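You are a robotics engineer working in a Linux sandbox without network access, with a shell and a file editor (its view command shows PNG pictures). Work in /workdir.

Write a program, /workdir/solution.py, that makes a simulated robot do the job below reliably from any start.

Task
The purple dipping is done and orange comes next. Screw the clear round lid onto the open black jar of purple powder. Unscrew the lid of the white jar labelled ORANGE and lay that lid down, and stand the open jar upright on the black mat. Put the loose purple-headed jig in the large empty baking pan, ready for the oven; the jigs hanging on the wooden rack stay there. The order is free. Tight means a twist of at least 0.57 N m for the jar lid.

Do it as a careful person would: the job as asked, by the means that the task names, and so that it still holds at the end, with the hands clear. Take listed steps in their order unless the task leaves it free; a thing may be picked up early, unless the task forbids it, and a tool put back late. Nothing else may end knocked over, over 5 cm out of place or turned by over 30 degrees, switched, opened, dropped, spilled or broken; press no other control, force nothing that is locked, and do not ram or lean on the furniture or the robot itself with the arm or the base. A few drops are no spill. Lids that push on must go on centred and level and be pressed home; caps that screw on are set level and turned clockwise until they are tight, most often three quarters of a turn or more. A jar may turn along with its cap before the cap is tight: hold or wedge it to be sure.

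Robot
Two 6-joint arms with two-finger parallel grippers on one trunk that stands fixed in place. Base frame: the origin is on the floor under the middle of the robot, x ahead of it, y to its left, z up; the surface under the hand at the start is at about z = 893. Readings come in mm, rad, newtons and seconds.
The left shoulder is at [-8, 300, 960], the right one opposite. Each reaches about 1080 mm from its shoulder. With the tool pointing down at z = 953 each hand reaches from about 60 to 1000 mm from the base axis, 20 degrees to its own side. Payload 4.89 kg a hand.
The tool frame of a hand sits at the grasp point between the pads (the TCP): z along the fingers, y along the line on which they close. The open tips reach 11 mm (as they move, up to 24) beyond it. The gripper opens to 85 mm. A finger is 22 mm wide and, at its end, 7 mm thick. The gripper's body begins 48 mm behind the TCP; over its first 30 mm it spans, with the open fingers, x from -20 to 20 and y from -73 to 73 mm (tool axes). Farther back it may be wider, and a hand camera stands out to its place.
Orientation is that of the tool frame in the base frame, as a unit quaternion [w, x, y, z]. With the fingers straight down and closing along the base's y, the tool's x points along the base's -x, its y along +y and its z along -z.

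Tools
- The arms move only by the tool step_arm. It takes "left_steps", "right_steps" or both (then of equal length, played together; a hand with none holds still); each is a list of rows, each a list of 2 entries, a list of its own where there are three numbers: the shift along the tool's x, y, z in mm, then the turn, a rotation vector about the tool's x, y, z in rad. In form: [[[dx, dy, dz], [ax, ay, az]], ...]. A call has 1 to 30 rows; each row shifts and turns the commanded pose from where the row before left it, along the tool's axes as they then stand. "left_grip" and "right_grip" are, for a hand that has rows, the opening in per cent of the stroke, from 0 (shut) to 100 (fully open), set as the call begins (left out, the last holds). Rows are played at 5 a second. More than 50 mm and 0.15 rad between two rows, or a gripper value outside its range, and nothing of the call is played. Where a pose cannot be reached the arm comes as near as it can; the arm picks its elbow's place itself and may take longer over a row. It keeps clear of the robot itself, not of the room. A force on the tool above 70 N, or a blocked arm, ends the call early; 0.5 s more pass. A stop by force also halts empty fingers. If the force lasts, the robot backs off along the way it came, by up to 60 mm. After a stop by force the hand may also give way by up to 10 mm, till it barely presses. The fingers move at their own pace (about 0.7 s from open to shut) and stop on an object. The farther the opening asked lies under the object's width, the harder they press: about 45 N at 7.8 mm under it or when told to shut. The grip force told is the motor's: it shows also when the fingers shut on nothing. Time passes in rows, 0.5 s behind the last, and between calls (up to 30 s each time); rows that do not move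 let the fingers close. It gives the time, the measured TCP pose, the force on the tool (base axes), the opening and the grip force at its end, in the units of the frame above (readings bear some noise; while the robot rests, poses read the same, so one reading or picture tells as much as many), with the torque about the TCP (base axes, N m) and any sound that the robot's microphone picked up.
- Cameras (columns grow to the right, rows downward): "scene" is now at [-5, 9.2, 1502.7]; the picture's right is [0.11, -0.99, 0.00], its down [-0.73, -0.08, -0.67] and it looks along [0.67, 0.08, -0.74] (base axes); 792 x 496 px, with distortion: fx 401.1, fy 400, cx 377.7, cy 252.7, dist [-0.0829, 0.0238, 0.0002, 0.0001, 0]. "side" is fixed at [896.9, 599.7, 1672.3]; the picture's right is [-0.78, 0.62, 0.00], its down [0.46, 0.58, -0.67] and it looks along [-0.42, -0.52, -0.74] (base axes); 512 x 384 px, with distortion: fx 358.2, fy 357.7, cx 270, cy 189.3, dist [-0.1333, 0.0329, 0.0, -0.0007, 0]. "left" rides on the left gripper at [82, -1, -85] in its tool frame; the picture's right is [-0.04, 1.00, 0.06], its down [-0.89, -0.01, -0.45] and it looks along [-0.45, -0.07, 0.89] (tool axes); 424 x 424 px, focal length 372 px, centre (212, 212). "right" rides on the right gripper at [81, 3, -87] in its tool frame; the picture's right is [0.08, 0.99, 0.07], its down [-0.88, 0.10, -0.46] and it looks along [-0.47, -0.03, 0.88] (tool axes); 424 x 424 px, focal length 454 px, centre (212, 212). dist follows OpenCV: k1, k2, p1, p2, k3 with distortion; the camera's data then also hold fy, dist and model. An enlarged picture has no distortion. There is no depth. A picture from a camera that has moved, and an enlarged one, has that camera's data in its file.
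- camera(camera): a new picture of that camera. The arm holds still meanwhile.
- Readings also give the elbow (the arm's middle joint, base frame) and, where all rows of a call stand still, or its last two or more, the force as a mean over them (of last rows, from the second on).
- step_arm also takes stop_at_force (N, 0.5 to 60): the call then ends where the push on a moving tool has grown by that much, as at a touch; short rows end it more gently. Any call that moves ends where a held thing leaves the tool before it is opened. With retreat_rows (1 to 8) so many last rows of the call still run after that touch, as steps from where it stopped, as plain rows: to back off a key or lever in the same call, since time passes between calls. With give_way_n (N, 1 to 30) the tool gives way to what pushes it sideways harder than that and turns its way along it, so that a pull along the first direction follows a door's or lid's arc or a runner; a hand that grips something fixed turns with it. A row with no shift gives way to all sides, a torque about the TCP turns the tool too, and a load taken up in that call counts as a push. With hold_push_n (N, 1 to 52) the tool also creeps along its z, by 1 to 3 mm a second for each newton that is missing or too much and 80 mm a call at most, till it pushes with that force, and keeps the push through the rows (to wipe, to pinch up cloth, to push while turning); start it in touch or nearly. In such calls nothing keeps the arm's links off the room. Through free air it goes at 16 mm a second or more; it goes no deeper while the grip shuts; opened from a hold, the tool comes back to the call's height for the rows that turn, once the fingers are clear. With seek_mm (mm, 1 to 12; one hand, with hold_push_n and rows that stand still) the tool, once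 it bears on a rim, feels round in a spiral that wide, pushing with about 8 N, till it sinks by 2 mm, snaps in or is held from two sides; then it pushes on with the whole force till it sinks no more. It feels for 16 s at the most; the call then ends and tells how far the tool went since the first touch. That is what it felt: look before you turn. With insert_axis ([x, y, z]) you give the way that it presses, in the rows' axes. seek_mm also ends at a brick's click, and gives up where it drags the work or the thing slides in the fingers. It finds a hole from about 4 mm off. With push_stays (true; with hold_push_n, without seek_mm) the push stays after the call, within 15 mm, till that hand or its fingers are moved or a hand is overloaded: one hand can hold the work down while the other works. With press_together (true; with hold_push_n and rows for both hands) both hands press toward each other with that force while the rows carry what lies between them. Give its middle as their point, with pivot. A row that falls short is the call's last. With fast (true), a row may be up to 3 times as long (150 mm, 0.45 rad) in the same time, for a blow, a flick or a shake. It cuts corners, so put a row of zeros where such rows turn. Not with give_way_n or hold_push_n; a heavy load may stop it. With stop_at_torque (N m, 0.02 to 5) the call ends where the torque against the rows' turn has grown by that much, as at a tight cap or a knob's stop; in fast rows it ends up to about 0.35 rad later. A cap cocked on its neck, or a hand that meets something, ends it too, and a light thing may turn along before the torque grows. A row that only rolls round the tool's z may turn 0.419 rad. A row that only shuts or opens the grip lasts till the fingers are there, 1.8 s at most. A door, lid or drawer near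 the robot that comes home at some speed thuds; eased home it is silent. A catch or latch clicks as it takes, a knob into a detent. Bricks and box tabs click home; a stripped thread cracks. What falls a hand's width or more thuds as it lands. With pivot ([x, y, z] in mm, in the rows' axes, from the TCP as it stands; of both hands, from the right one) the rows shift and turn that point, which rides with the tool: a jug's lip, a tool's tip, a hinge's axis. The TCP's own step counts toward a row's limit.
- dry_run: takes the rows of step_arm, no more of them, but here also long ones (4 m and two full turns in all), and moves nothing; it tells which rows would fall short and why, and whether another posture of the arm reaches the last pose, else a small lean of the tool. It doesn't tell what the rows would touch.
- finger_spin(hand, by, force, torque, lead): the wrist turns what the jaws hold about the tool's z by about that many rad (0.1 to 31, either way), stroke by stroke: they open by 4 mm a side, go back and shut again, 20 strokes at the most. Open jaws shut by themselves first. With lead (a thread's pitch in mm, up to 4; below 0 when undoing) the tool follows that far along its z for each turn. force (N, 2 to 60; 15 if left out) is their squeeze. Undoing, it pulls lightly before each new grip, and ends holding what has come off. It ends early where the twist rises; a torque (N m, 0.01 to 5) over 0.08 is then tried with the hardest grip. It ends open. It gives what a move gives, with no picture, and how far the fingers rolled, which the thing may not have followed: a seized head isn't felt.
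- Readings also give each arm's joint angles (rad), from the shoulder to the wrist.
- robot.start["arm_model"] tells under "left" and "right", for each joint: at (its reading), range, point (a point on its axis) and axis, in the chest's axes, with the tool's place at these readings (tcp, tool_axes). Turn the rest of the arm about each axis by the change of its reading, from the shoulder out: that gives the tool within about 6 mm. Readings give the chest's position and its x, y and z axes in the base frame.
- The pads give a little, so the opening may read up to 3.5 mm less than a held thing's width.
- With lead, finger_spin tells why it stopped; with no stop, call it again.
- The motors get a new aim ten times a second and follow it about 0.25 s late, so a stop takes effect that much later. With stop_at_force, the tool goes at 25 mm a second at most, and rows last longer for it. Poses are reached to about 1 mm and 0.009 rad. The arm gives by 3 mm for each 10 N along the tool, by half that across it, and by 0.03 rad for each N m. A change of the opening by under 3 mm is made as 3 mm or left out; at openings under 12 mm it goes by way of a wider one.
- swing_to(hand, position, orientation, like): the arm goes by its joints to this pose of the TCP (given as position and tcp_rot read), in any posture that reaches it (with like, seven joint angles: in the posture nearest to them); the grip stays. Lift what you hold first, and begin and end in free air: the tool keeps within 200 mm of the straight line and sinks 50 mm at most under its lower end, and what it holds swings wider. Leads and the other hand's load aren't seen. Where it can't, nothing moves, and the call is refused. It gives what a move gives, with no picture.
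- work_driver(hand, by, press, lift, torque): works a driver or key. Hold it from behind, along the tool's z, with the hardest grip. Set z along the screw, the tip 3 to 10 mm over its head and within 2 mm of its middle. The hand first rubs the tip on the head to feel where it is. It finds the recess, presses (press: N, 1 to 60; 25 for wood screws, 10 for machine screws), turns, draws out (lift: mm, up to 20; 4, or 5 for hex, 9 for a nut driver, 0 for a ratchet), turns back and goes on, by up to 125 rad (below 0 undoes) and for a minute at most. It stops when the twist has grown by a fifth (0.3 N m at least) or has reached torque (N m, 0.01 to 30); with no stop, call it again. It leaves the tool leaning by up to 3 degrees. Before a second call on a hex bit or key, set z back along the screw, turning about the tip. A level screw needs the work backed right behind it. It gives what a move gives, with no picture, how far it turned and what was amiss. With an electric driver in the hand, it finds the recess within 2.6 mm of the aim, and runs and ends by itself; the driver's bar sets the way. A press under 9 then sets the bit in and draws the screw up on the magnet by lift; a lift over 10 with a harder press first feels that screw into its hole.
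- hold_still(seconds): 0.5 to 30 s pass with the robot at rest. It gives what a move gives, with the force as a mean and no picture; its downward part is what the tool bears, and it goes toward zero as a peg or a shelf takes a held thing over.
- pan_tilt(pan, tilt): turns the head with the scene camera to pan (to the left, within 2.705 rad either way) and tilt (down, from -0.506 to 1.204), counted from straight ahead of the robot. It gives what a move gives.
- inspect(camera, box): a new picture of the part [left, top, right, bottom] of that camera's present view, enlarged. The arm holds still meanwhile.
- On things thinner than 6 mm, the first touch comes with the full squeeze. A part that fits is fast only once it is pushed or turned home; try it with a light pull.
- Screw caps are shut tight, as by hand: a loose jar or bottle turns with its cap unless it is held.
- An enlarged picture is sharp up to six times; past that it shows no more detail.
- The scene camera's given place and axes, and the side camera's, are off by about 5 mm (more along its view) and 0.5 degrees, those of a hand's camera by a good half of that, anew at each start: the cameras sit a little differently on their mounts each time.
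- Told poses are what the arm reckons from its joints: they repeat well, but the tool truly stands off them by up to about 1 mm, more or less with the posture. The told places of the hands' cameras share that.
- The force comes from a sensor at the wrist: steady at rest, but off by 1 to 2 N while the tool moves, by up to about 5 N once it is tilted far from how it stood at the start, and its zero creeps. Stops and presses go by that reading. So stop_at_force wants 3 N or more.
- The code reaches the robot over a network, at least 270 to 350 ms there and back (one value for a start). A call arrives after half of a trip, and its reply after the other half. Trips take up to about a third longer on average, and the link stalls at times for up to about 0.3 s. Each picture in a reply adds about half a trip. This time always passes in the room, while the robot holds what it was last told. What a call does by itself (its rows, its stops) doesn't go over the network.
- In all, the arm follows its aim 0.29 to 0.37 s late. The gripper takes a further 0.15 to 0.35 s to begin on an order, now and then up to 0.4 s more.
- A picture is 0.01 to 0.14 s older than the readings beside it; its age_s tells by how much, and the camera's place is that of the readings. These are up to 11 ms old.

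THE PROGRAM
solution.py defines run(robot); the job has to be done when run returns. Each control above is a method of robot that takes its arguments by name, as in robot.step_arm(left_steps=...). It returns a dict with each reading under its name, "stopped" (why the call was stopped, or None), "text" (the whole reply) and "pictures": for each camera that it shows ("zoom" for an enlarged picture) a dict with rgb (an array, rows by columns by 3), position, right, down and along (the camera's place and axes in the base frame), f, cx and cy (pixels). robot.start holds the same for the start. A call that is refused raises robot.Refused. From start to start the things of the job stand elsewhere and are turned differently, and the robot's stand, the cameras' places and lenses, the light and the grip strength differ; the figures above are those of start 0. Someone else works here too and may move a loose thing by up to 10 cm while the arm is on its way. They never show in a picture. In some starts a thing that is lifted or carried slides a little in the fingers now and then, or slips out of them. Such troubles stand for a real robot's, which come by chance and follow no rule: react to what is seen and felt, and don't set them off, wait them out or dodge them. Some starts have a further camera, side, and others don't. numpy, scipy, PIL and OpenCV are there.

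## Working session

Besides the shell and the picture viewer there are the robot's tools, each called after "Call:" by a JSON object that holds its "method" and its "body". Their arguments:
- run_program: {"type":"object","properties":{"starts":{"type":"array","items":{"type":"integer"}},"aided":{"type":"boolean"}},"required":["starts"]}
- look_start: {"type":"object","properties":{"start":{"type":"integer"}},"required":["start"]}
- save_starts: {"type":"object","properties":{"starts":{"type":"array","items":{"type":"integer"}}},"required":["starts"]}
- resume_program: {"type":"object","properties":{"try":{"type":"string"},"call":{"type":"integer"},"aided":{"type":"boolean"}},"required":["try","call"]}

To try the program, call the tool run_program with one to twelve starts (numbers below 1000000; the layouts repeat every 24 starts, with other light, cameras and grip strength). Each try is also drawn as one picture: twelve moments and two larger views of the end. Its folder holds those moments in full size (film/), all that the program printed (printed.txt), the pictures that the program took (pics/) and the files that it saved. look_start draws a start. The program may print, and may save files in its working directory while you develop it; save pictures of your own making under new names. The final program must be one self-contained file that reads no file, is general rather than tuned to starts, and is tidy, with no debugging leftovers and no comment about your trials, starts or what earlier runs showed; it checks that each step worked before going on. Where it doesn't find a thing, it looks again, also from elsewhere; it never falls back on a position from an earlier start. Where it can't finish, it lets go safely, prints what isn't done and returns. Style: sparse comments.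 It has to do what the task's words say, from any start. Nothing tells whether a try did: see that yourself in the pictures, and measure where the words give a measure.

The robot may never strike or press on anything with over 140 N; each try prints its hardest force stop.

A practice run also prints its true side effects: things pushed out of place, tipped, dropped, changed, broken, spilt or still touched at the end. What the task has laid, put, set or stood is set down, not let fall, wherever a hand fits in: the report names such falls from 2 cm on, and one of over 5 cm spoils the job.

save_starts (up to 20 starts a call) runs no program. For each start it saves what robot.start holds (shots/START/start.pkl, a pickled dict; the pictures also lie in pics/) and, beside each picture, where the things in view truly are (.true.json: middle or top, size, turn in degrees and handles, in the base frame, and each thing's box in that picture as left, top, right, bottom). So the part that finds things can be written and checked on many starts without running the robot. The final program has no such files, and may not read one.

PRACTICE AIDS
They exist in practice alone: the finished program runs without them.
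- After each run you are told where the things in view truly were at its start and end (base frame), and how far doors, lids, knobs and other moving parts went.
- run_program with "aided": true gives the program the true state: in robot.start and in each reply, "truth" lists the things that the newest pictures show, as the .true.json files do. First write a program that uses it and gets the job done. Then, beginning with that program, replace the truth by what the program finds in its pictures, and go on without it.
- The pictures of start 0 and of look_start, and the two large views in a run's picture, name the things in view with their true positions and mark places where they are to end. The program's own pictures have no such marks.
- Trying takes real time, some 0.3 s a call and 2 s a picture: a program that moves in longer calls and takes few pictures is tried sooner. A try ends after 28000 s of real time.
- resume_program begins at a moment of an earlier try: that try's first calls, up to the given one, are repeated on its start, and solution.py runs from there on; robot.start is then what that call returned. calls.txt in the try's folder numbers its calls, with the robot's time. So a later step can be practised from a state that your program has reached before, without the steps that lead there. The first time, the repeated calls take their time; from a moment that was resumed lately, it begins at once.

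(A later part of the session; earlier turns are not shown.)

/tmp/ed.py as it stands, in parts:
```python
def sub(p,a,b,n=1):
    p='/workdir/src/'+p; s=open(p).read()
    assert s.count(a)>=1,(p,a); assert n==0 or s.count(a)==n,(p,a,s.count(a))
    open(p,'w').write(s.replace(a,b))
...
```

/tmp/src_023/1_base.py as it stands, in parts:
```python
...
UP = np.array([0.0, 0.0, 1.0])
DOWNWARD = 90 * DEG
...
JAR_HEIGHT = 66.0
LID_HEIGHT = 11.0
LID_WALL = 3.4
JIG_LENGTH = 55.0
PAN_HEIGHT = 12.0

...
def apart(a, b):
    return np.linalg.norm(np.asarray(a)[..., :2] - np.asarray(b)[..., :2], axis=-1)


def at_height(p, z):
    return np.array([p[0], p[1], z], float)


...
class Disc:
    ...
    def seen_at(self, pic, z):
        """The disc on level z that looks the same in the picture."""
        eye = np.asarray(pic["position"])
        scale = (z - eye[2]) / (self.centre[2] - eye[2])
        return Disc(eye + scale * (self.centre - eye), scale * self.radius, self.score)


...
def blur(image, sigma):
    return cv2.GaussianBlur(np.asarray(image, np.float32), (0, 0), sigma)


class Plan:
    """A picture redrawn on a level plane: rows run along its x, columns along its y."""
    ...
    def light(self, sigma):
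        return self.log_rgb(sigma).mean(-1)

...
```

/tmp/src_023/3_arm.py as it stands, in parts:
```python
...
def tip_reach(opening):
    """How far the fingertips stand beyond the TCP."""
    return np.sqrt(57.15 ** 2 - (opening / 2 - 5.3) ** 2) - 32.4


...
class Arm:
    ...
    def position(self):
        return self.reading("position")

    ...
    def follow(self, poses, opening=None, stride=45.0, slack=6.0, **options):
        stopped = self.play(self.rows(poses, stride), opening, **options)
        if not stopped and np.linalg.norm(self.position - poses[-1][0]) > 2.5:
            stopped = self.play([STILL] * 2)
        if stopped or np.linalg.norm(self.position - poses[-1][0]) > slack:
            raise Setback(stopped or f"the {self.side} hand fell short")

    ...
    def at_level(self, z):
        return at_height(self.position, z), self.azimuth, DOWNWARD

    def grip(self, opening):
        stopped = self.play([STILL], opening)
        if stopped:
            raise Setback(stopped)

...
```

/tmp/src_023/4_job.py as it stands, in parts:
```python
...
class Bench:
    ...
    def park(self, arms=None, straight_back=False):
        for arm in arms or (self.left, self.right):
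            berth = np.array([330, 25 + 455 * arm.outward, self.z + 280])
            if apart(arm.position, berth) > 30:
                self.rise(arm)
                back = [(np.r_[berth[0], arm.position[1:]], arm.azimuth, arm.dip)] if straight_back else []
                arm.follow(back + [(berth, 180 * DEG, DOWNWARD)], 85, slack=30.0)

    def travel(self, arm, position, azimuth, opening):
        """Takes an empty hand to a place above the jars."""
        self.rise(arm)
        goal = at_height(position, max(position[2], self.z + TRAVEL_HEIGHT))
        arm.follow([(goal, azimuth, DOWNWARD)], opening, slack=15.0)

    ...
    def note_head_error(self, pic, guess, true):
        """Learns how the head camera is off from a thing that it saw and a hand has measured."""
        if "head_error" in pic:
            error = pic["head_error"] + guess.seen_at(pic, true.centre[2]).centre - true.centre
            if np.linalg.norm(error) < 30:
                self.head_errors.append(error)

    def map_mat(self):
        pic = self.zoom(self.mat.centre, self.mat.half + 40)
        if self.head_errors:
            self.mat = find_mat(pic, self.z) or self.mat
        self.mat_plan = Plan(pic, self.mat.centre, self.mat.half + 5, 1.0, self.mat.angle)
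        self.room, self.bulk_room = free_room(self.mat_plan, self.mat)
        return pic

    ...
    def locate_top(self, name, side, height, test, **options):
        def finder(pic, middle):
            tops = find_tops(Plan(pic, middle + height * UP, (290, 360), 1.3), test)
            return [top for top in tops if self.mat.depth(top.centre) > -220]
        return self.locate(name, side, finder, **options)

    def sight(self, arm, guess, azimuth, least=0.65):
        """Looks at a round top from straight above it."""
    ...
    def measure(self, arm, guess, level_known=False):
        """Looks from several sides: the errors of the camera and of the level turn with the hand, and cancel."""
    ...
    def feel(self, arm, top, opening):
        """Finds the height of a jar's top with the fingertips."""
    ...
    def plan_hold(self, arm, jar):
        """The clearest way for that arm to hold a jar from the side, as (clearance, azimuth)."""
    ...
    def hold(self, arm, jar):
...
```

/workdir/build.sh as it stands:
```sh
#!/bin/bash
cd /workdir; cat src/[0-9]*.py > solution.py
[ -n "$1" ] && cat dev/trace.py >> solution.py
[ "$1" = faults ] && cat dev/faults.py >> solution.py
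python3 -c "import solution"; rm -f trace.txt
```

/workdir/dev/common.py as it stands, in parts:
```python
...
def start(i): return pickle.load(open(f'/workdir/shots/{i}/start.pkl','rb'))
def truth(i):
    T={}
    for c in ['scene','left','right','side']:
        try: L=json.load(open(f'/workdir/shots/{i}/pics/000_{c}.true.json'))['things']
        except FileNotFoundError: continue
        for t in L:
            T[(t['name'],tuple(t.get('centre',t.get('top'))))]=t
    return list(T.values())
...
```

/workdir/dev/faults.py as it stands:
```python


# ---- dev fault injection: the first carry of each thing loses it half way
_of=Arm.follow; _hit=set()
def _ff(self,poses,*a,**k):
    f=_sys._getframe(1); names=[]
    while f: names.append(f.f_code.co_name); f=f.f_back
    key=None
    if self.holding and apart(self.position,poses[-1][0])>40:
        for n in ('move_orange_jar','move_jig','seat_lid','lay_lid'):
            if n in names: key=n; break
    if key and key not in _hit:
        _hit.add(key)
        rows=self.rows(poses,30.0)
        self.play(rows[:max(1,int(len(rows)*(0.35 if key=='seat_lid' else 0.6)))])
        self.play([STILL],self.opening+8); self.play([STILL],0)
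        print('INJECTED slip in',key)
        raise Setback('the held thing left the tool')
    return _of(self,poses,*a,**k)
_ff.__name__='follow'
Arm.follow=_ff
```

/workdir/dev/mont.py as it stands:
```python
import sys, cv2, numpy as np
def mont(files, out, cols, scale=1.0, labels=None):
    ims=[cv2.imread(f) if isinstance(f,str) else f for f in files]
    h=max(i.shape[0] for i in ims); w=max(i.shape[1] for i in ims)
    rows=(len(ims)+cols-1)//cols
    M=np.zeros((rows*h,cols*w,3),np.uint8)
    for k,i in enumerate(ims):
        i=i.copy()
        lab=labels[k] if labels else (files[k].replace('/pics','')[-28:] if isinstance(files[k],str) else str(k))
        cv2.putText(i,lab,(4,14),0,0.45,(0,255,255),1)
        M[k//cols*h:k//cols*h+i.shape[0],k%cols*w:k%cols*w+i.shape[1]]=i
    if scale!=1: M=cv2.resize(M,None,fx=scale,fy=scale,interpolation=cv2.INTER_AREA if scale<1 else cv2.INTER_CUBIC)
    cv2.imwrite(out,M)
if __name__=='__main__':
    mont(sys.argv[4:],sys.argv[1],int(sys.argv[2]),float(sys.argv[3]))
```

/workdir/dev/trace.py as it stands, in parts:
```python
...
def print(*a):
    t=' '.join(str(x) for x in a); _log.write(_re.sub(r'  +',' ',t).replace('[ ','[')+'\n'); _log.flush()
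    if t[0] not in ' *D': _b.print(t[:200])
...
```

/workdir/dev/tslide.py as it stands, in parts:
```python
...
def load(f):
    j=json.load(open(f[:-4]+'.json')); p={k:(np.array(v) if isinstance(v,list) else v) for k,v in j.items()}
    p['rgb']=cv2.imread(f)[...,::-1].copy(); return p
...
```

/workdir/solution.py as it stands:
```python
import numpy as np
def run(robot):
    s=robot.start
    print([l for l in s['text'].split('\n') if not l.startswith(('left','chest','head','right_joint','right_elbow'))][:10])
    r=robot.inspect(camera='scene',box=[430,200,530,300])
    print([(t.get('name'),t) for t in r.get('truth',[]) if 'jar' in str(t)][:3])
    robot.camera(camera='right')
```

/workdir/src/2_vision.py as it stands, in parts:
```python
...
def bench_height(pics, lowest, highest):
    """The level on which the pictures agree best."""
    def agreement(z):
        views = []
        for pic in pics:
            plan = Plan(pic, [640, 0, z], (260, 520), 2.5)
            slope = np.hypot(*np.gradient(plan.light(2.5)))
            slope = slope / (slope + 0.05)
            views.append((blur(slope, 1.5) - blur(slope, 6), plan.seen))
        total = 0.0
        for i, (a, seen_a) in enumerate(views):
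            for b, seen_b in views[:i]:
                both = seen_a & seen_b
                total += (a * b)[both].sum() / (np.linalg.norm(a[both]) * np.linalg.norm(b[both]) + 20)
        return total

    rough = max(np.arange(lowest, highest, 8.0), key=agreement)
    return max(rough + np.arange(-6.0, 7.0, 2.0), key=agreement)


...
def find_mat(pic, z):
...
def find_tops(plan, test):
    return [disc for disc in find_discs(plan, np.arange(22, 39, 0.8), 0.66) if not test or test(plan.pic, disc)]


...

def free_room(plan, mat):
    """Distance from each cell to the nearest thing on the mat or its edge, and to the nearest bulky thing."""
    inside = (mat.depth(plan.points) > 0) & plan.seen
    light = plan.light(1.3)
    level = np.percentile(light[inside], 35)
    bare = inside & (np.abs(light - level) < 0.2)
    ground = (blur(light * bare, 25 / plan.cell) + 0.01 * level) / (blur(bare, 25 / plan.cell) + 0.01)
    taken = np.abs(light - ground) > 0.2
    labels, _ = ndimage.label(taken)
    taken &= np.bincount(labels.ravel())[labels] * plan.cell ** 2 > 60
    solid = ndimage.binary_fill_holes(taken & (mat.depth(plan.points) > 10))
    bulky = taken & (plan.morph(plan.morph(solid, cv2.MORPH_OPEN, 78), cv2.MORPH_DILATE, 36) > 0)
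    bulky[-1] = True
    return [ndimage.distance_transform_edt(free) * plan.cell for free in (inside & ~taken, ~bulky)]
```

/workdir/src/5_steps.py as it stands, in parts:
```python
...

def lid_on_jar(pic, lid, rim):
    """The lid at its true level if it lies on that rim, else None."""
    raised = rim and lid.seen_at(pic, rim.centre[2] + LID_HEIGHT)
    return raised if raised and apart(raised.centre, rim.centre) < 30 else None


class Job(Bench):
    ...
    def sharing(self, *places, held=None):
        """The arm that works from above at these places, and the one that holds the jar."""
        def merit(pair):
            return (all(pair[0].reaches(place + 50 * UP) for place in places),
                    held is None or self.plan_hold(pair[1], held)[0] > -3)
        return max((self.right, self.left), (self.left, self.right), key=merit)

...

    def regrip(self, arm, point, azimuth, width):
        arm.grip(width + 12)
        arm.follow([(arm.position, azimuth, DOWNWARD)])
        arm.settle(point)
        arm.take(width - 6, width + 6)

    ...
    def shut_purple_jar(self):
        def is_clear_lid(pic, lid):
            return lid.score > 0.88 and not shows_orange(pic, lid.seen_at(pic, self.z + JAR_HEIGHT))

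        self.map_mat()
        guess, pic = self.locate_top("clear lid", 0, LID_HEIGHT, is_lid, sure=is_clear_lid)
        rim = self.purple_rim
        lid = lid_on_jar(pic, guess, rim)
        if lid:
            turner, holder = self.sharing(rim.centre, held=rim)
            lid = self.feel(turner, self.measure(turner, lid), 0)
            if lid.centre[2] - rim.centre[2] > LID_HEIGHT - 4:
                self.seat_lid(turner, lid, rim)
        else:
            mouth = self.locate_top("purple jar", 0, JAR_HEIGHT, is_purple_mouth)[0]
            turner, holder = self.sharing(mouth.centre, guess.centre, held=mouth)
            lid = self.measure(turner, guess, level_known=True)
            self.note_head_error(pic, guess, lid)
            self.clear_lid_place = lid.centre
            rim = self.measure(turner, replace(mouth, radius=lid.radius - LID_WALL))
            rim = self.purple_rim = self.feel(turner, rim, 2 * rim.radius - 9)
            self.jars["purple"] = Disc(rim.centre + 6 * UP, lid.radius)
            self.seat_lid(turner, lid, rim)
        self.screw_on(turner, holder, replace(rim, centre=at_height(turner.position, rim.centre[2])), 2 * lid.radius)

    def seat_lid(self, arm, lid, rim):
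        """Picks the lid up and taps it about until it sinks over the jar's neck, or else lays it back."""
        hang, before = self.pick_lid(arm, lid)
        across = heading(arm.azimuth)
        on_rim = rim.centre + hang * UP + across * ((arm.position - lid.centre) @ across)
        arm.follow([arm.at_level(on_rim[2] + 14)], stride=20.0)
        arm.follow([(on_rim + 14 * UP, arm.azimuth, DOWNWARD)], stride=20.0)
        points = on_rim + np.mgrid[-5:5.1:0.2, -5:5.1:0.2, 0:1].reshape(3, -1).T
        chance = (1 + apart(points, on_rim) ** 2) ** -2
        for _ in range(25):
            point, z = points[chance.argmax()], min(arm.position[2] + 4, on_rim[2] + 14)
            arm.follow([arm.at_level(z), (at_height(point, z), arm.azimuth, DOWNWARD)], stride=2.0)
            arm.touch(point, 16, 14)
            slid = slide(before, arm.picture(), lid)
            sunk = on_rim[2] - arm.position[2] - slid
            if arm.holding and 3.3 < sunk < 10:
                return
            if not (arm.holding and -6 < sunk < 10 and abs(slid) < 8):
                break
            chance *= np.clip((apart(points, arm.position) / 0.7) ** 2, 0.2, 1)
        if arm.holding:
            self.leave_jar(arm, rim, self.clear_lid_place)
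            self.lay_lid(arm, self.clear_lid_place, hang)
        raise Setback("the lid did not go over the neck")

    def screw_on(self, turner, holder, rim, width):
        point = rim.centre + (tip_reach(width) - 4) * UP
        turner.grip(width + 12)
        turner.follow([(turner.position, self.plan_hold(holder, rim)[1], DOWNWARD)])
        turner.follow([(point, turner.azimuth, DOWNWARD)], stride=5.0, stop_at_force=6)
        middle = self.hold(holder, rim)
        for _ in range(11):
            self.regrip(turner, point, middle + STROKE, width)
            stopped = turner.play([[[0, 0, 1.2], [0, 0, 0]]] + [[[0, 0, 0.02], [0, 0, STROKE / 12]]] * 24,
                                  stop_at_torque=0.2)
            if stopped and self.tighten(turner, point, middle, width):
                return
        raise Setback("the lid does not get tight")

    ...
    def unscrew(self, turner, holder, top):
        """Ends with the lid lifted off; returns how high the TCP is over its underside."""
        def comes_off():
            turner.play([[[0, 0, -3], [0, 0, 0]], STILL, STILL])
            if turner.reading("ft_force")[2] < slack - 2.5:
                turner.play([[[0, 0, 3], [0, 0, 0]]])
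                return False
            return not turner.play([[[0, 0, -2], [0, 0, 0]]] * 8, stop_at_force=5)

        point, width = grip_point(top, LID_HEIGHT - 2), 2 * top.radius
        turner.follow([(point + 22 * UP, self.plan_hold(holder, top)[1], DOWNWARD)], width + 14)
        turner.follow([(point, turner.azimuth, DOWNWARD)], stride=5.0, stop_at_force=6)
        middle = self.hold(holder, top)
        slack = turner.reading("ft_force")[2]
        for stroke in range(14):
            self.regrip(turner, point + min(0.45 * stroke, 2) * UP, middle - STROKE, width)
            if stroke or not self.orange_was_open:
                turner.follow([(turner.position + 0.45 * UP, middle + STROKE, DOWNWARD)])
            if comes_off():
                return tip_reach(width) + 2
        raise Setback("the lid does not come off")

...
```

View /tmp/m.png

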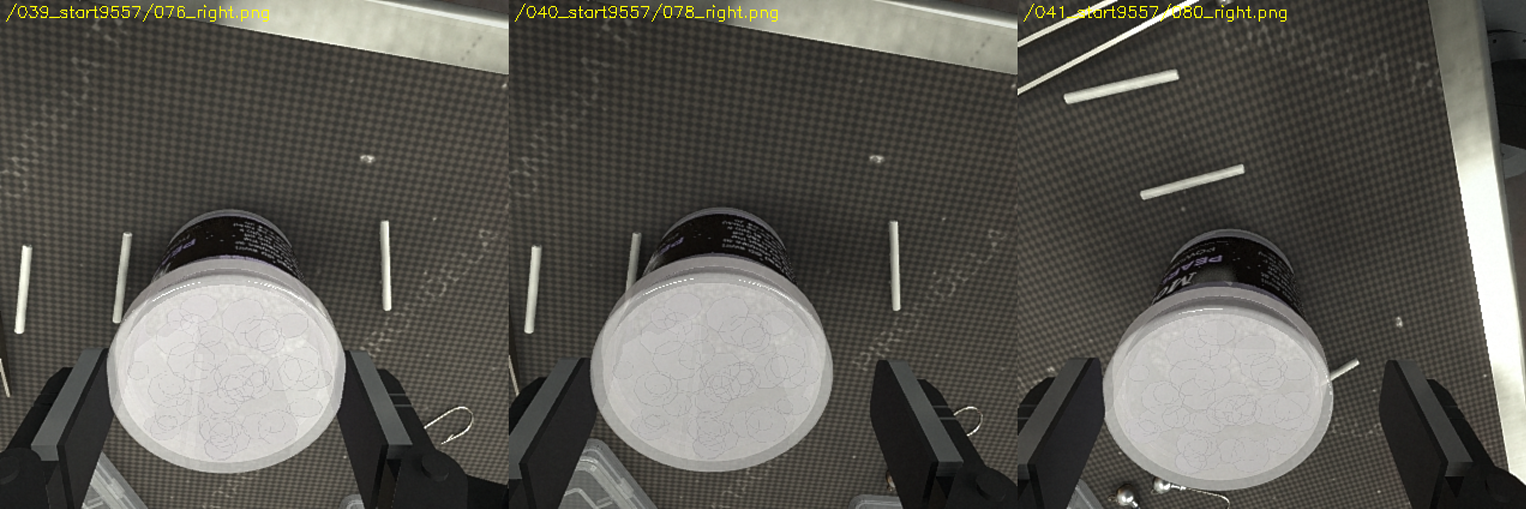

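View /tmp/m2.png

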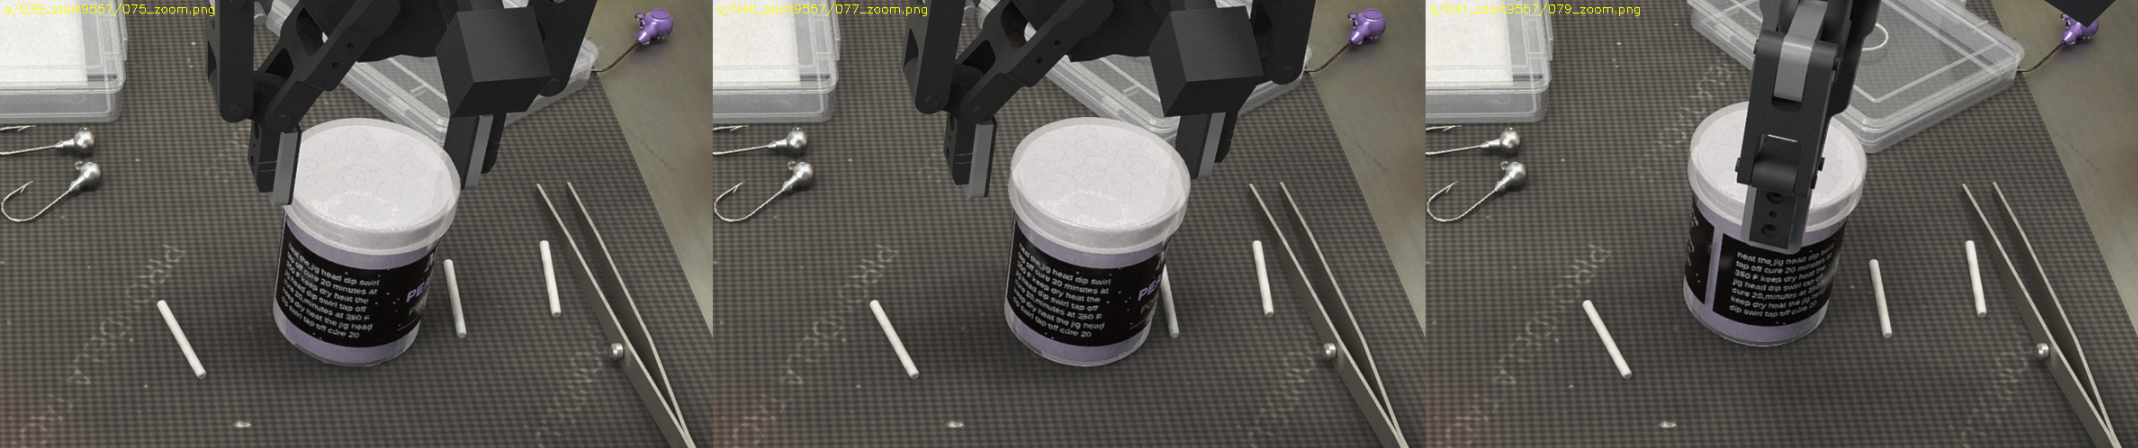

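```bash
cd /workdir && ./build.sh && cat dev/common.py | head -40; ls shots | wc -l; cat > dev/tbulk.py <<'E'
import sys,json,numpy as np,cv2
sys.path.insert(0,'/workdir')
import solution as s
from PIL import Image
def L(p):
    d=json.load(open(p+'.json'));d={k:(np.array(v) if isinstance(v,list) else v) for k,v in d.items()}
    d['rgb']=np.array(Image.open(p+'.png').convert('RGB'));return d
if __name__=='__main__':
    out=[]
    for n in ('021','080'):
        pic=L(f'runs/037_start9557/pics/{n}_zoom')
        mat=s.find_mat(pic,985.9)
        P=s.Plan(pic,mat.centre,mat.half+5,1.0,mat.angle)
        room,bulk=s.free_room(P,mat)
        im=P.rgb.copy(); im[room==0,1]+=70; im[bulk==0,0]+=120
        out.append(np.clip(im,0,255).astype(np.uint8)[::-1,::-1,::-1][:380,:470])
    cv2.imwrite('/tmp/m.png',np.hstack(out))
E
python3 dev/tbulk.py; python3 dev/mont.py /tmp/m2.png 3 0.8 runs/037_start1501/pics/00{1_scene,2_left,3_right}.png
```

```text
import json, pickle, numpy as np, cv2, sys
sys.path.insert(0,'/workdir/dev'); sys.path.insert(0,'/workdir')
from mont import mont
def start(i): return pickle.load(open(f'/workdir/shots/{i}/start.pkl','rb'))
def truth(i):
    T={}
    for c in ['scene','left','right','side']:
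        try: L=json.load(open(f'/workdir/shots/{i}/pics/000_{c}.true.json'))['things']
        except FileNotFoundError: continue
        for t in L:
            T[(t['name'],tuple(t.get('centre',t.get('top'))))]=t
    return list(T.values())
def proj(p,P):
    P=np.asarray(P,float); d=P-p['position']
    z=d@p['along']; x=d@p['right']/z; y=d@p['down']/z
    if p.get('dist') is not None:
        k1,k2,p1,p2,k3=p['dist']; r2=x*x+y*y; s=1+k1*r2+k2*r2**2+k3*r2**3
        x,y=x*s+2*p1*x*y+p2*(r2+2*x*x), y*s+p1*(r2+2*y*y)+2*p2*x*y
    return np.stack([p['f']*x+p['cx'],p.get('fy',p['f'])*y+p['cy']],-1)
def top(p,z,x0=380,x1=1000,y0=-650,y1=650,res=2):
    xs=np.arange(x1,x0,-res); ys=np.arange(y1,y0,-res)
    X,Y=np.meshgrid(xs,ys,indexing='ij')
    uv=proj(p,np.stack([X,Y,np.full(X.shape,z)],-1)).astype(np.float32)
    return cv2.remap(p['rgb'],uv[...,0]-.5,uv[...,1]-.5,cv2.INTER_CUBIC)
40
```

View /tmp/m.png

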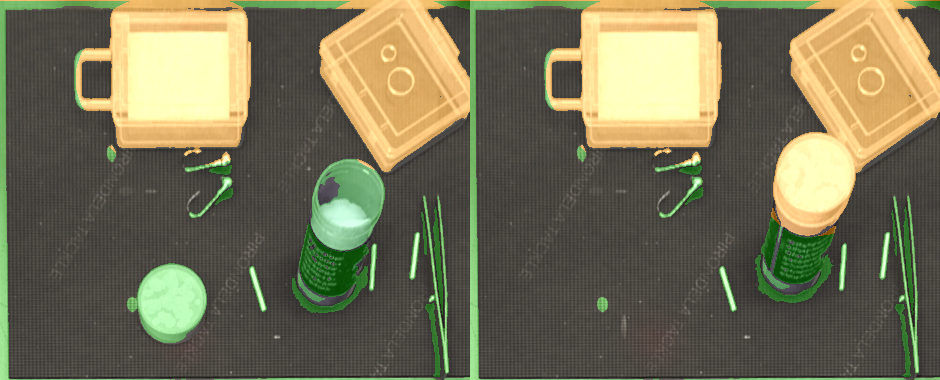

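View /tmp/m2.png

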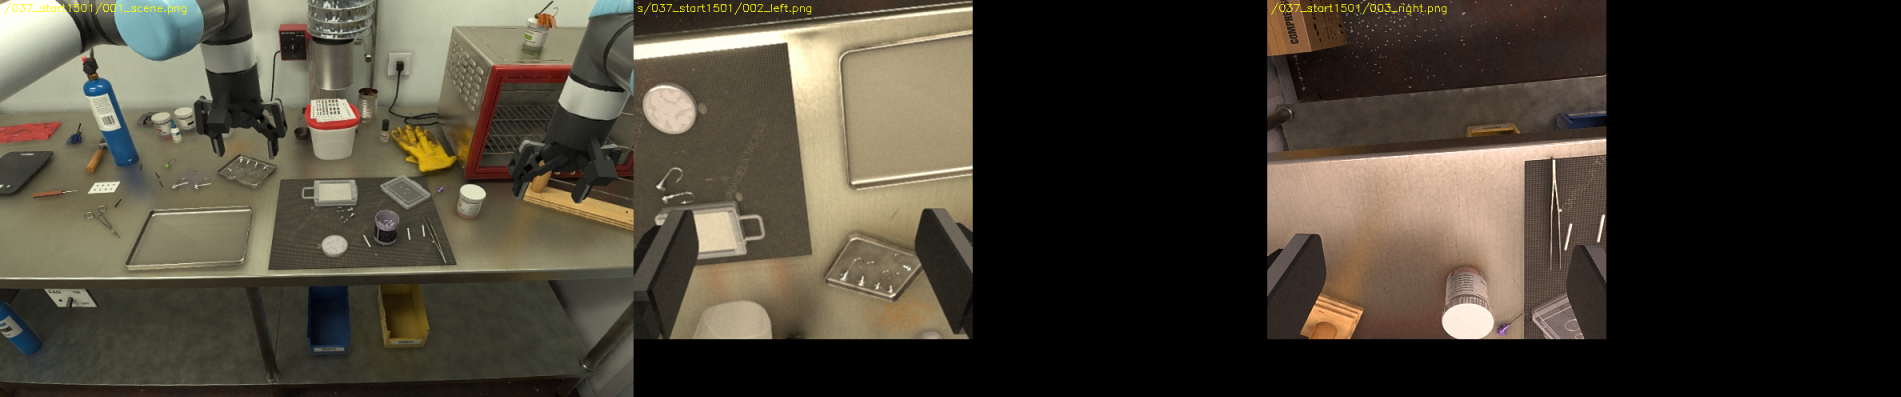

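Call:
{"method": "save_starts", "body": {"starts": [1501,9557,700,701,702,703,704,705,706,707,708,709,710,711,712,713,714,715,716,717]}}

```text
shots/1501: start.pkl, pics/000_scene.true.json, pics/000_right.true.json, pics/000_left.true.json, pics/000_side.true.json
shots/9557: start.pkl, pics/000_scene.true.json, pics/000_right.true.json, pics/000_left.true.json, pics/000_side.true.json
shots/700: start.pkl, pics/000_scene.true.json, pics/000_right.true.json, pics/000_left.true.json, pics/000_side.true.json
shots/701: start.pkl, pics/000_scene.true.json, pics/000_right.true.json, pics/000_left.true.json, pics/000_side.true.json
shots/702: start.pkl, pics/000_scene.true.json, pics/000_right.true.json, pics/000_left.true.json, pics/000_side.true.json
shots/703: start.pkl, pics/000_scene.true.json, pics/000_right.true.json, pics/000_left.true.json, pics/000_side.true.json
shots/704: start.pkl, pics/000_scene.true.json, pics/000_right.true.json, pics/000_left.true.json, pics/000_side.true.json
shots/705: start.pkl, pics/000_scene.true.json, pics/000_right.true.json, pics/000_left.true.json, pics/000_side.true.json
shots/706: start.pkl, pics/000_scene.true.json, pics/000_right.true.json, pics/000_left.true.json, pics/000_side.true.json
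shots/707: start.pkl, pics/000_scene.true.json, pics/000_right.true.json, pics/000_left.true.json, pics/000_side.true.json
shots/708: start.pkl, pics/000_scene.true.json, pics/000_right.true.json, pics/000_left.true.json, pics/000_side.true.json
shots/709: start.pkl, pics/000_scene.true.json, pics/000_right.true.json, pics/000_left.true.json, pics/000_side.true.json
shots/710: start.pkl, pics/000_scene.true.json, pics/000_right.true.json, pics/000_left.true.json, pics/000_side.true.json
shots/711: start.pkl, pics/000_scene.true.json, pics/000_right.true.json, pics/000_left.true.json, pics/000_side.true.json
shots/712: start.pkl, pics/000_scene.true.json, pics/000_right.true.json, pics/000_left.true.json, pics/000_side.true.json
shots/713: start.pkl, pics/000_scene.true.json, pics/000_right.true.json, pics/000_left.true.json, pics/000_side.true.json
shots/714: start.pkl, pics/000_scene.true.json, pics/000_right.true.json, pics/000_left.true.json, pics/000_side.true.json
shots/715: start.pkl, pics/000_scene.true.json, pics/000_right.true.json, pics/000_left.true.json, pics/000_side.true.json
shots/716: start.pkl, pics/000_scene.true.json, pics/000_right.true.json, pics/000_left.true.json, pics/000_side.true.json
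shots/717: start.pkl, pics/000_scene.true.json, pics/000_right.true.json, pics/000_left.true.json, pics/000_side.true.json
```

Call:
{"method": "save_starts", "body": {"starts": [718,719,720,721,722,723,724,725,726,727,728,729,730,731,732,733,734,735,736,737]}}

```text
shots/718: start.pkl, pics/000_scene.true.json, pics/000_right.true.json, pics/000_left.true.json, pics/000_side.true.json
shots/719: start.pkl, pics/000_scene.true.json, pics/000_right.true.json, pics/000_left.true.json, pics/000_side.true.json
shots/720: start.pkl, pics/000_scene.true.json, pics/000_right.true.json, pics/000_left.true.json, pics/000_side.true.json
shots/721: start.pkl, pics/000_scene.true.json, pics/000_right.true.json, pics/000_left.true.json, pics/000_side.true.json
shots/722: start.pkl, pics/000_scene.true.json, pics/000_right.true.json, pics/000_left.true.json, pics/000_side.true.json
shots/723: start.pkl, pics/000_scene.true.json, pics/000_right.true.json, pics/000_left.true.json, pics/000_side.true.json
shots/724: start.pkl, pics/000_scene.true.json, pics/000_right.true.json, pics/000_left.true.json, pics/000_side.true.json
shots/725: start.pkl, pics/000_scene.true.json, pics/000_right.true.json, pics/000_left.true.json, pics/000_side.true.json
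shots/726: start.pkl, pics/000_scene.true.json, pics/000_right.true.json, pics/000_left.true.json, pics/000_side.true.json
shots/727: start.pkl, pics/000_scene.true.json, pics/000_right.true.json, pics/000_left.true.json, pics/000_side.true.json
shots/728: start.pkl, pics/000_scene.true.json, pics/000_right.true.json, pics/000_left.true.json, pics/000_side.true.json
shots/729: start.pkl, pics/000_scene.true.json, pics/000_right.true.json, pics/000_left.true.json, pics/000_side.true.json
shots/730: start.pkl, pics/000_scene.true.json, pics/000_right.true.json, pics/000_left.true.json, pics/000_side.true.json
shots/731: start.pkl, pics/000_scene.true.json, pics/000_right.true.json, pics/000_left.true.json, pics/000_side.true.json
shots/732: start.pkl, pics/000_scene.true.json, pics/000_right.true.json, pics/000_left.true.json, pics/000_side.true.json
shots/733: start.pkl, pics/000_scene.true.json, pics/000_right.true.json, pics/000_left.true.json, pics/000_side.true.json
shots/734: start.pkl, pics/000_scene.true.json, pics/000_right.true.json, pics/000_left.true.json, pics/000_side.true.json
shots/735: start.pkl, pics/000_scene.true.json, pics/000_right.true.json, pics/000_left.true.json, pics/000_side.true.json
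shots/736: start.pkl, pics/000_scene.true.json, pics/000_right.true.json, pics/000_left.true.json, pics/000_side.true.json
shots/737: start.pkl, pics/000_scene.true.json, pics/000_right.true.json, pics/000_left.true.json, pics/000_side.true.json
```

```bash
cd /workdir && nproc && cat > dev/theight.py <<'E'
import os,time
from common import *
from solution import *
from multiprocessing import Pool
cv2.setNumThreads(1)
def curves(i):
    s=start(i); z0=[t for t in truth(i) if t['name']=='black bench mat'][0]['top'][2]
    pics=[{k:(np.array(v) if isinstance(v,list) else v) for k,v in s['pictures'][c].items()} for c in('scene','left','right')]
    hands=min(s['left_position'][2],s['right_position'][2])
    zs=np.arange(hands-480,hands-90,8.0); C={}
    for z in zs:
        V={k:[] for k in ('old','wide','light')}
        for pic in pics:
            plan=Plan(pic,[640,0,z],(260,520),2.5); L=plan.light(2.5)
            slope=np.hypot(*np.gradient(L)); slope=slope/(slope+0.05)
            V['old'].append((blur(slope,1.5)-blur(slope,6),plan.seen))
            V['wide'].append((blur(slope,3)-blur(slope,12),plan.seen))
            V['light'].append((blur(L,2.5)-blur(L,12),plan.seen))
        for k,views in V.items():
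            tot=0;sh=0
            for n,(a,sa) in enumerate(views):
                for b,sb in views[:n]:
                    both=sa&sb; nrm=(np.linalg.norm(a[both])*np.linalg.norm(b[both])+20)
                    tot+=(a*b)[both].sum()/nrm
                    sh+=cv2.matchTemplate(a*both,(b*both)[6:-6,6:-6],cv2.TM_CCORR).max()/nrm
            C.setdefault(k,[]).append(tot); C.setdefault(k+'_shift',[]).append(sh)
    return i,z0,hands,zs,{k:np.array(v) for k,v in C.items()}
if __name__=='__main__':
    ids=sorted(int(x) for x in os.listdir('/workdir/shots'))
    with Pool(4) as p: R=p.map(curves,ids)
    pickle.dump(R,open('/tmp/curves.pkl','wb'))
    print('hands over bench',min(r[2]-r[1] for r in R),max(r[2]-r[1] for r in R))
    for k in R[0][4]:
        err=np.array([zs[C[k].argmax()]-z0 for i,z0,h,zs,C in R])
        ratio=np.array([C[k][abs(zs-z0)>45].max()/C[k][abs(zs-z0)<=45].max() for i,z0,h,zs,C in R])
        print(k,'err',np.sort(err)[[0,1,2,-3,-2,-1]].round(),'sd %.1f'%np.std(err[abs(err)<45]),'ratio',np.sort(ratio)[-6:].round(2),[R[j][0] for j in np.argsort(ratio)[-3:]])
E
time python3 dev/theight.py
```

```text
2
hands over bench 225.29999999999995 346.0999999999999
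old err [-87. -40. -36.  30.  31.  44.] sd 13.5 ratio [0.66 0.71 0.78 0.85 0.93 1.17] [3, 36, 1501]
old_shift err [-29. -28. -25.  13.  14.  15.] sd 9.2 ratio [0.76 0.76 0.82 0.83 0.84 0.86] [26, 37, 730]
wide err [-44. -26. -24.  16.  19.  21.] sd 10.7 ratio [0.62 0.66 0.68 0.75 0.91 0.91] [7, 3, 37]
wide_shift err [-22. -21. -21.  15.  16.  16.] sd 8.4 ratio [0.84 0.84 0.85 0.86 0.86 0.87] [2, 26, 28]
light err [-36. -32. -26.  16.  20.  24.] sd 11.9 ratio [0.74 0.78 0.79 0.79 0.8  0.95] [23, 37, 3]
light_shift err [-50. -34. -34.  33.  35.  50.] sd 14.5 ratio [0.95 0.96 0.96 1.   1.01 1.01] [26, 722, 2]
real	1m37.296s
user	3m9.145s
sys	0m3.383s
```

```bash
cd /workdir && python3 - <<'E'
import pickle,numpy as np,itertools
from scipy.ndimage import gaussian_filter1d as g
R=pickle.load(open('/tmp/curves.pkl','rb'))
K=list(R[0][4])
res=[]
for n in (1,2):
  for ks in itertools.combinations(K,n):
    for sm in (0.01,1.5):
        err=[];ratio=[]
        for i,z0,h,zs,C in R:
            c=g(sum(C[k] for k in ks),sm,mode='nearest'); c=c-np.median(c)
            err.append(zs[c.argmax()]-z0); ratio.append(c[abs(zs-z0)>55].max()/c[abs(zs-z0)<=55].max())
        res.append((max(ratio),ks,sm,np.sort(err)[[0,1,-2,-1]].round(),np.sort(ratio)[-4:].round(2)))
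for r in sorted(res,key=lambda r:r[0])[:8]+[r for r in res if len(r[1])==1]: print(r[1:])
E
```

```text
(('old_shift', 'wide_shift'), 0.01, array([-29., -22.,  14.,  15.]), array([0.57, 0.64, 0.64, 0.65], dtype=float32))
(('old', 'light_shift'), 0.01, array([-36., -24.,  16.,  23.]), array([0.62, 0.62, 0.64, 0.65], dtype=float32))
(('old', 'old_shift'), 0.01, array([-36., -24.,  23.,  44.]), array([0.51, 0.53, 0.62, 0.67], dtype=float32))
(('old_shift', 'light'), 0.01, array([-36., -22.,  16.,  24.]), array([0.57, 0.6 , 0.67, 0.69], dtype=float32))
(('wide_shift', 'light'), 0.01, array([-36., -22.,  16.,  24.]), array([0.62, 0.65, 0.69, 0.69], dtype=float32))
(('old', 'light_shift'), 1.5, array([-36., -24.,  15.,  16.]), array([0.65, 0.68, 0.69, 0.69], dtype=float32))
(('old_shift', 'wide_shift'), 1.5, array([-21., -18.,  10.,  14.]), array([0.6 , 0.64, 0.66, 0.71], dtype=float32))
(('wide_shift', 'light'), 1.5, array([-36., -22.,  16.,  16.]), array([0.64, 0.67, 0.72, 0.72], dtype=float32))
(('old',), 0.01, array([-87., -40.,  31.,  44.]), array([0.68, 0.73, 0.9 , 1.15], dtype=float32))
(('old',), 1.5, array([-40., -36.,  38., 108.]), array([0.79, 0.8 , 0.83, 1.37], dtype=float32))
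(('old_shift',), 0.01, array([-29., -28.,  14.,  15.]), array([0.48, 0.49, 0.55, 0.73], dtype=float32))
(('old_shift',), 1.5, array([-28., -26.,  14.,  15.]), array([0.49, 0.49, 0.61, 0.74], dtype=float32))
(('wide',), 0.01, array([-44., -26.,  19.,  21.]), array([0.54, 0.58, 0.7 , 0.89], dtype=float32))
(('wide',), 1.5, array([-36., -26.,  21.,  23.]), array([0.59, 0.62, 0.79, 0.95], dtype=float32))
(('wide_shift',), 0.01, array([-22., -21.,  16.,  16.]), array([0.66, 0.69, 0.71, 0.74], dtype=float32))
(('wide_shift',), 1.5, array([-21., -18.,  10.,  14.]), array([0.68, 0.69, 0.7 , 0.73], dtype=float32))
(('light',), 0.01, array([-36., -32.,  20.,  24.]), array([0.65, 0.7 , 0.7 , 0.88], dtype=float32))
(('light',), 1.5, array([-36., -32.,  20.,  24.]), array([0.68, 0.69, 0.75, 0.89], dtype=float32))
(('light_shift',), 0.01, array([-50., -34.,  35.,  50.]), array([0.84, 0.85, 0.87, 0.96], dtype=float32))
(('light_shift',), 1.5, array([-42., -29.,  24.,  33.]), array([0.81, 0.82, 0.83, 0.94], dtype=float32))
```

```bash
cd /workdir && cat > solution.py <<'E'
def run(robot):
    r=robot.step_arm(right_steps=[[[0,0,-3],[0,0,0]]]*4)
    print(r['right_position'],r['right_ft_force'],r['stopped'])
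    r=robot.step_arm(right_steps=[[[0,0,-25],[0,0,0]]]*2)
    r=robot.camera(camera='right')
    print([(t['name'],t['centre'],t['tilt']) for t in r.get('truth',[]) if 'jar' in t['name']])
E
```

```text
(no output)
```

Call:
{"method": "resume_program", "body": {"try": "037_start9557", "call": 55, "aided": true}}

```text
start 9557: the program ran to its end; ended at 143 s after 3 calls; force stops 0; side effects: none; picture: runs/044_start9557/film.png
truly, at the start (base frame, mm): powder paint jar middle [542.0, -119.0, 1023.0], turned 1.0 degrees; powder paint jar middle [630.0, -320.0, 1020.0], turned 166.0 degrees; black bench mat top [622.0, -27.0, 988.0], turned -177.0 degrees; freshly painted jig middle [734.0, -270.0, 990.0], turned -177.0 degrees; baking pan middle [532.0, 380.0, 994.0], turned 86.0 degrees; jar lid middle [503.0, 32.0, 993.0], turned -177.0 degrees; spare masking pin middle [526.0, -52.0, 989.0], turned -70.0 degrees; ball jig middle [613.0, 2.0, 991.0], turned -133.0 degrees; long tweezers middle [535.0, -224.0, 993.0], turned 7.0 degrees; tweezers leg middle [525.0, -233.0, 993.0], turned to -0.0 degrees (shut 0.0, open 4.0); bench mat middle [622.0, -29.0, 986.0], turned -177.0 degrees; ball jig middle [648.0, 6.0, 991.0], turned -171.0 degrees; spare masking pin middle [554.0, -165.0, 989.0], turned -91.0 degrees; spare masking pin middle [567.0, -206.0, 989.0], turned -94.0 degrees; jar lid middle [630.0, -320.0, 1053.0], turned 166.0 degrees; foam-lined jig box lid middle [711.0, 31.0, 1012.0], turned to -0.0 degrees (shut 0.0, open 150.0)
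truly, at the end (base frame, mm): powder paint jar middle [543.0, -127.0, 1023.0], turned 1.0 degrees; powder paint jar middle [630.0, -320.0, 1020.0], turned 166.0 degrees; black bench mat top [622.0, -27.0, 988.0], turned -177.0 degrees; freshly painted jig middle [734.0, -270.0, 990.0], turned -177.0 degrees; baking pan middle [532.0, 380.0, 994.0], turned 86.0 degrees; jar lid middle [543.0, -127.0, 1059.0], turned -175.0 degrees; spare masking pin middle [554.0, -165.0, 989.0], turned -91.0 degrees; spare masking pin middle [526.0, -52.0, 989.0], turned -70.0 degrees; spare masking pin middle [567.0, -206.0, 989.0], turned -94.0 degrees; long tweezers middle [535.0, -224.0, 993.0], turned 7.0 degrees; tweezers leg middle [525.0, -233.0, 993.0], turned to -0.0 degrees (shut 0.0, open 4.0); bench mat middle [622.0, -29.0, 986.0], turned -177.0 degrees; ball jig middle [613.0, 2.0, 991.0], turned -133.0 degrees; ball jig middle [648.0, 6.0, 991.0], turned -171.0 degrees; flat parts box lid middle [727.0, -178.0, 1007.0], turned to -0.0 degrees (shut 0.0, open 150.0); jar lid middle [630.0, -320.0, 1053.0], turned 166.0 degrees
truly, parts that move: tweezers leg turns from 0 (shut) to 4 (open) degrees: -0 at the start, -0 to -0 on the way, -0 at the end; foam-lined jig box lid turns from 0 (shut) to 150 (open) degrees: -0 at the start, -0 to -0 on the way, -0 at the end; flat parts box lid turns from 0 (shut) to 150 (open) degrees: -0 at the start, -0 to -0 on the way, -0 at the end
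[543.4, -119.5, 1086.4] [-0.1, 0.5, -0.3] None
[('powder paint jar', [543.0, -127.0, 1023.0], 0), ('powder paint jar', [630.0, -320.0, 1020.0], 0), ('jar lid', [543.0, -127.0, 1059.0], 0), ('jar lid', [630.0, -320.0, 1053.0], 0)]
```

```bash
cd /workdir && cp -r src dev/src_037 && cat dev/ed.py && python3 - <<'E'
import sys
sys.path.insert(0,'dev')
from ed import sub
sub('2_vision.py','''"""The level on which the pictures agree best."""''','''"""The level on which the pictures agree best, each shifted by as much as its camera may be off."""''')
sub('2_vision.py','''views.append((blur(slope, 1.5) - blur(slope, 6), plan.seen))''','''views.append((blur(slope, 2) - blur(slope, 8), plan.seen))''')
sub('2_vision.py','''                total += (a * b)[both].sum() / (np.linalg.norm(a[both]) * np.linalg.norm(b[both]) + 20)
''','''                match = cv2.matchTemplate(a * both, (b * both)[6:-6, 6:-6], cv2.TM_CCORR).max()
                total += match / (np.linalg.norm(a[both]) * np.linalg.norm(b[both]) + 20)
''')
sub('2_vision.py','''    rough = max(np.arange(lowest, highest, 8.0), key=agreement)
    return max(rough + np.arange(-6.0, 7.0, 2.0), key=agreement)
''','''    levels = np.arange(lowest, highest, 8.0)
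    return levels[ndimage.gaussian_filter([agreement(z) for z in levels], 1.2).argmax()]
''')
sub('2_vision.py','def free_room(plan, mat):','def free_room(plan, mat, jars):')
sub('2_vision.py','''and to the nearest bulky thing."""''','''and to the nearest box."""''')
sub('2_vision.py','''    bulky = taken & (''','''    for jar in jars:
        solid &= apart(plan.points, jar.seen_at(plan.pic, plan.centre[2]).centre) > jar.radius / 2
    bulky = taken & (''')
sub('4_job.py','free_room(self.mat_plan, self.mat)','free_room(self.mat_plan, self.mat, self.jars.values())')
sub('1_base.py','''LID_WALL = 3.4
''','''LID_WALL = 3.4
LID_OVER_RIM = 5.5
''')
sub('5_steps.py','''def lid_on_jar(pic, lid, rim):''','''def lid_on_jar(pic, lid, rim, within=30):''')
sub('5_steps.py','''apart(raised.centre, rim.centre) < 30 else None''','''apart(raised.centre, rim.centre) < within else None''')
sub('5_steps.py','''    def regrip(self, arm, point, azimuth, width):''','''    def take_jar(self, turner, holder, jar, point, width):
        """Sets one hand about a jar's lid and holds the jar with the other; returns the azimuth of the hold."""
        turner.follow([(point + 22 * UP, self.plan_hold(holder, jar)[1], DOWNWARD)], width + 14)
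        turner.follow([(point, turner.azimuth, DOWNWARD)], stride=5.0, stop_at_force=6)
        return self.hold(holder, jar)

    def regrip(self, arm, point, azimuth, width):''')
sub('5_steps.py','''        lid = lid_on_jar(pic, guess, rim)
        if lid:
            turner, holder = self.sharing(rim.centre, held=rim)
            lid = self.feel(turner, self.measure(turner, lid), 0)
            if lid.centre[2] - rim.centre[2] > LID_HEIGHT - 4:
                self.seat_lid(turner, lid, rim)
        else:
            mouth = self.locate_top("purple jar", 0, JAR_HEIGHT, is_purple_mouth)[0]
            turner, holder = self.sharing(mouth.centre, guess.centre, held=mouth)
            lid = self.measure(turner, guess, level_known=True)
            self.note_head_error(pic, guess, lid)
            self.clear_lid_place = lid.centre
            rim = self.measure(turner, replace(mouth, radius=lid.radius - LID_WALL))
            rim = self.purple_rim = self.feel(turner, rim, 2 * rim.radius - 9)
            self.jars["purple"] = Disc(rim.centre + 6 * UP, lid.radius)
            self.seat_lid(turner, lid, rim)
        self.screw_on(turner, holder, replace(rim, centre=at_height(turner.position, rim.centre[2])), 2 * lid.radius)
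''','''        covered = rim and not find_tops(Plan(pic, rim.centre, 170, 1.3), is_purple_mouth)
        lid = lid_on_jar(pic, guess, rim, within=130 if covered else 30)
        if lid:
            arm = self.sharing(lid.centre)[0]
            lid = self.feel(arm, self.measure(arm, lid), 0)
            if apart(lid.centre, rim.centre) > 15:
                self.place_purple_jar(lid)
        else:
            mouth = self.locate_top("purple jar", 0, JAR_HEIGHT, is_purple_mouth)[0]
            arm = self.sharing(mouth.centre, guess.centre, held=mouth)[0]
            lid = self.measure(arm, guess, level_known=True)
            self.note_head_error(pic, guess, lid)
            self.clear_lid_place = lid.centre
            rim = self.measure(arm, replace(mouth, radius=lid.radius - LID_WALL))
            rim = self.purple_rim = self.feel(arm, rim, 2 * rim.radius - 9)
            self.place_purple_jar(replace(rim, radius=lid.radius))
        if not 0 < lid.centre[2] - rim.centre[2] < LID_OVER_RIM + 1.5:
            lid = self.seat_lid(arm, lid, self.purple_rim)
        self.place_purple_jar(lid)
        self.screw_on(self.purple_rim, 2 * lid.radius)

    def place_purple_jar(self, lid):
        """Notes that the jar stands under that lid."""
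        self.purple_rim = replace(self.purple_rim, centre=at_height(lid.centre, self.purple_rim.centre[2]))
        self.jars["purple"] = Disc(self.purple_rim.centre + LID_OVER_RIM * UP, lid.radius)
''')
sub('5_steps.py','''            if arm.holding and 3.3 < sunk < 10:
                return
''','''            if arm.holding and 3.3 < sunk < 10:
                arm.grip(arm.opening + 12)
                arm.follow([arm.at_level(arm.position[2] + 12)], stride=3.0)
                seated = self.sight(arm, Disc(rim.centre + LID_OVER_RIM * UP, lid.radius), arm.azimuth)
                return replace(seated, radius=lid.radius)
''')
sub('5_steps.py','''    def screw_on(self, turner, holder, rim, width):
        point = rim.centre + (tip_reach(width) - 4) * UP
        turner.grip(width + 12)
        turner.follow([(turner.position, self.plan_hold(holder, rim)[1], DOWNWARD)])
        turner.follow([(point, turner.azimuth, DOWNWARD)], stride=5.0, stop_at_force=6)
        middle = self.hold(holder, rim)
''','''    def screw_on(self, rim, width):
        turner, holder = self.sharing(rim.centre, held=rim)
        self.park([holder])
        point = rim.centre + (tip_reach(width) - 4) * UP
        self.travel(turner, point, self.plan_hold(holder, rim)[1], width + 14)
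        middle = self.take_jar(turner, holder, rim, point, width)
''')
sub('5_steps.py','''        turner.follow([(point + 22 * UP, self.plan_hold(holder, top)[1], DOWNWARD)], width + 14)
        turner.follow([(point, turner.azimuth, DOWNWARD)], stride=5.0, stop_at_force=6)
        middle = self.hold(holder, top)
''','''        middle = self.take_jar(turner, holder, top, point, width)
''')
E
./build.sh && cat > dev/theight2.py <<'E'
import os,time
from common import *
from solution import *
from multiprocessing import Pool
cv2.setNumThreads(1)
def err(i):
    s=start(i); z0=[t for t in truth(i) if t['name']=='black bench mat'][0]['top'][2]
    pics=[s['pictures'][c] for c in('scene','left','right')]
    hands=min(s['left_position'][2],s['right_position'][2])
    return bench_height(pics,hands-480,hands-90)-z0
if __name__=='__main__':
    ids=sorted(int(x) for x in os.listdir('/workdir/shots'))
    with Pool(2) as p: e=np.array(p.map(err,ids))
    print(len(e),np.sort(e).round()[[0,1,2,-3,-2,-1]],e.std())
E
python3 dev/theight2.py; cat dev/faults.py | head -60
```

```text
def sub(p,a,b,n=1):
    p='/workdir/src/'+p; s=open(p).read()
    assert s.count(a)>=1,(p,a); assert n==0 or s.count(a)==n,(p,a,s.count(a))
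    open(p,'w').write(s.replace(a,b))
def between(p,a,z,b):
    p='/workdir/src/'+p; s=open(p).read(); i=s.index(a); j=s.index(z,i+1) if z else len(s)
    open(p,'w').write(s[:i]+b+s[j:])
80 [-21. -20. -18.  14.  15.  18.] 7.1787001565394695


# ---- dev fault injection: the first carry of each thing loses it half way
_of=Arm.follow; _hit=set()
def _ff(self,poses,*a,**k):
    f=_sys._getframe(1); names=[]
    while f: names.append(f.f_code.co_name); f=f.f_back
    key=None
    if self.holding and apart(self.position,poses[-1][0])>40:
        for n in ('move_orange_jar','move_jig','seat_lid','lay_lid'):
            if n in names: key=n; break
    if key and key not in _hit:
        _hit.add(key)
        rows=self.rows(poses,30.0)
        self.play(rows[:max(1,int(len(rows)*(0.35 if key=='seat_lid' else 0.6)))])
        self.play([STILL],self.opening+8); self.play([STILL],0)
        print('INJECTED slip in',key)
        raise Setback('the held thing left the tool')
    return _of(self,poses,*a,**k)
_ff.__name__='follow'
Arm.follow=_ff
```

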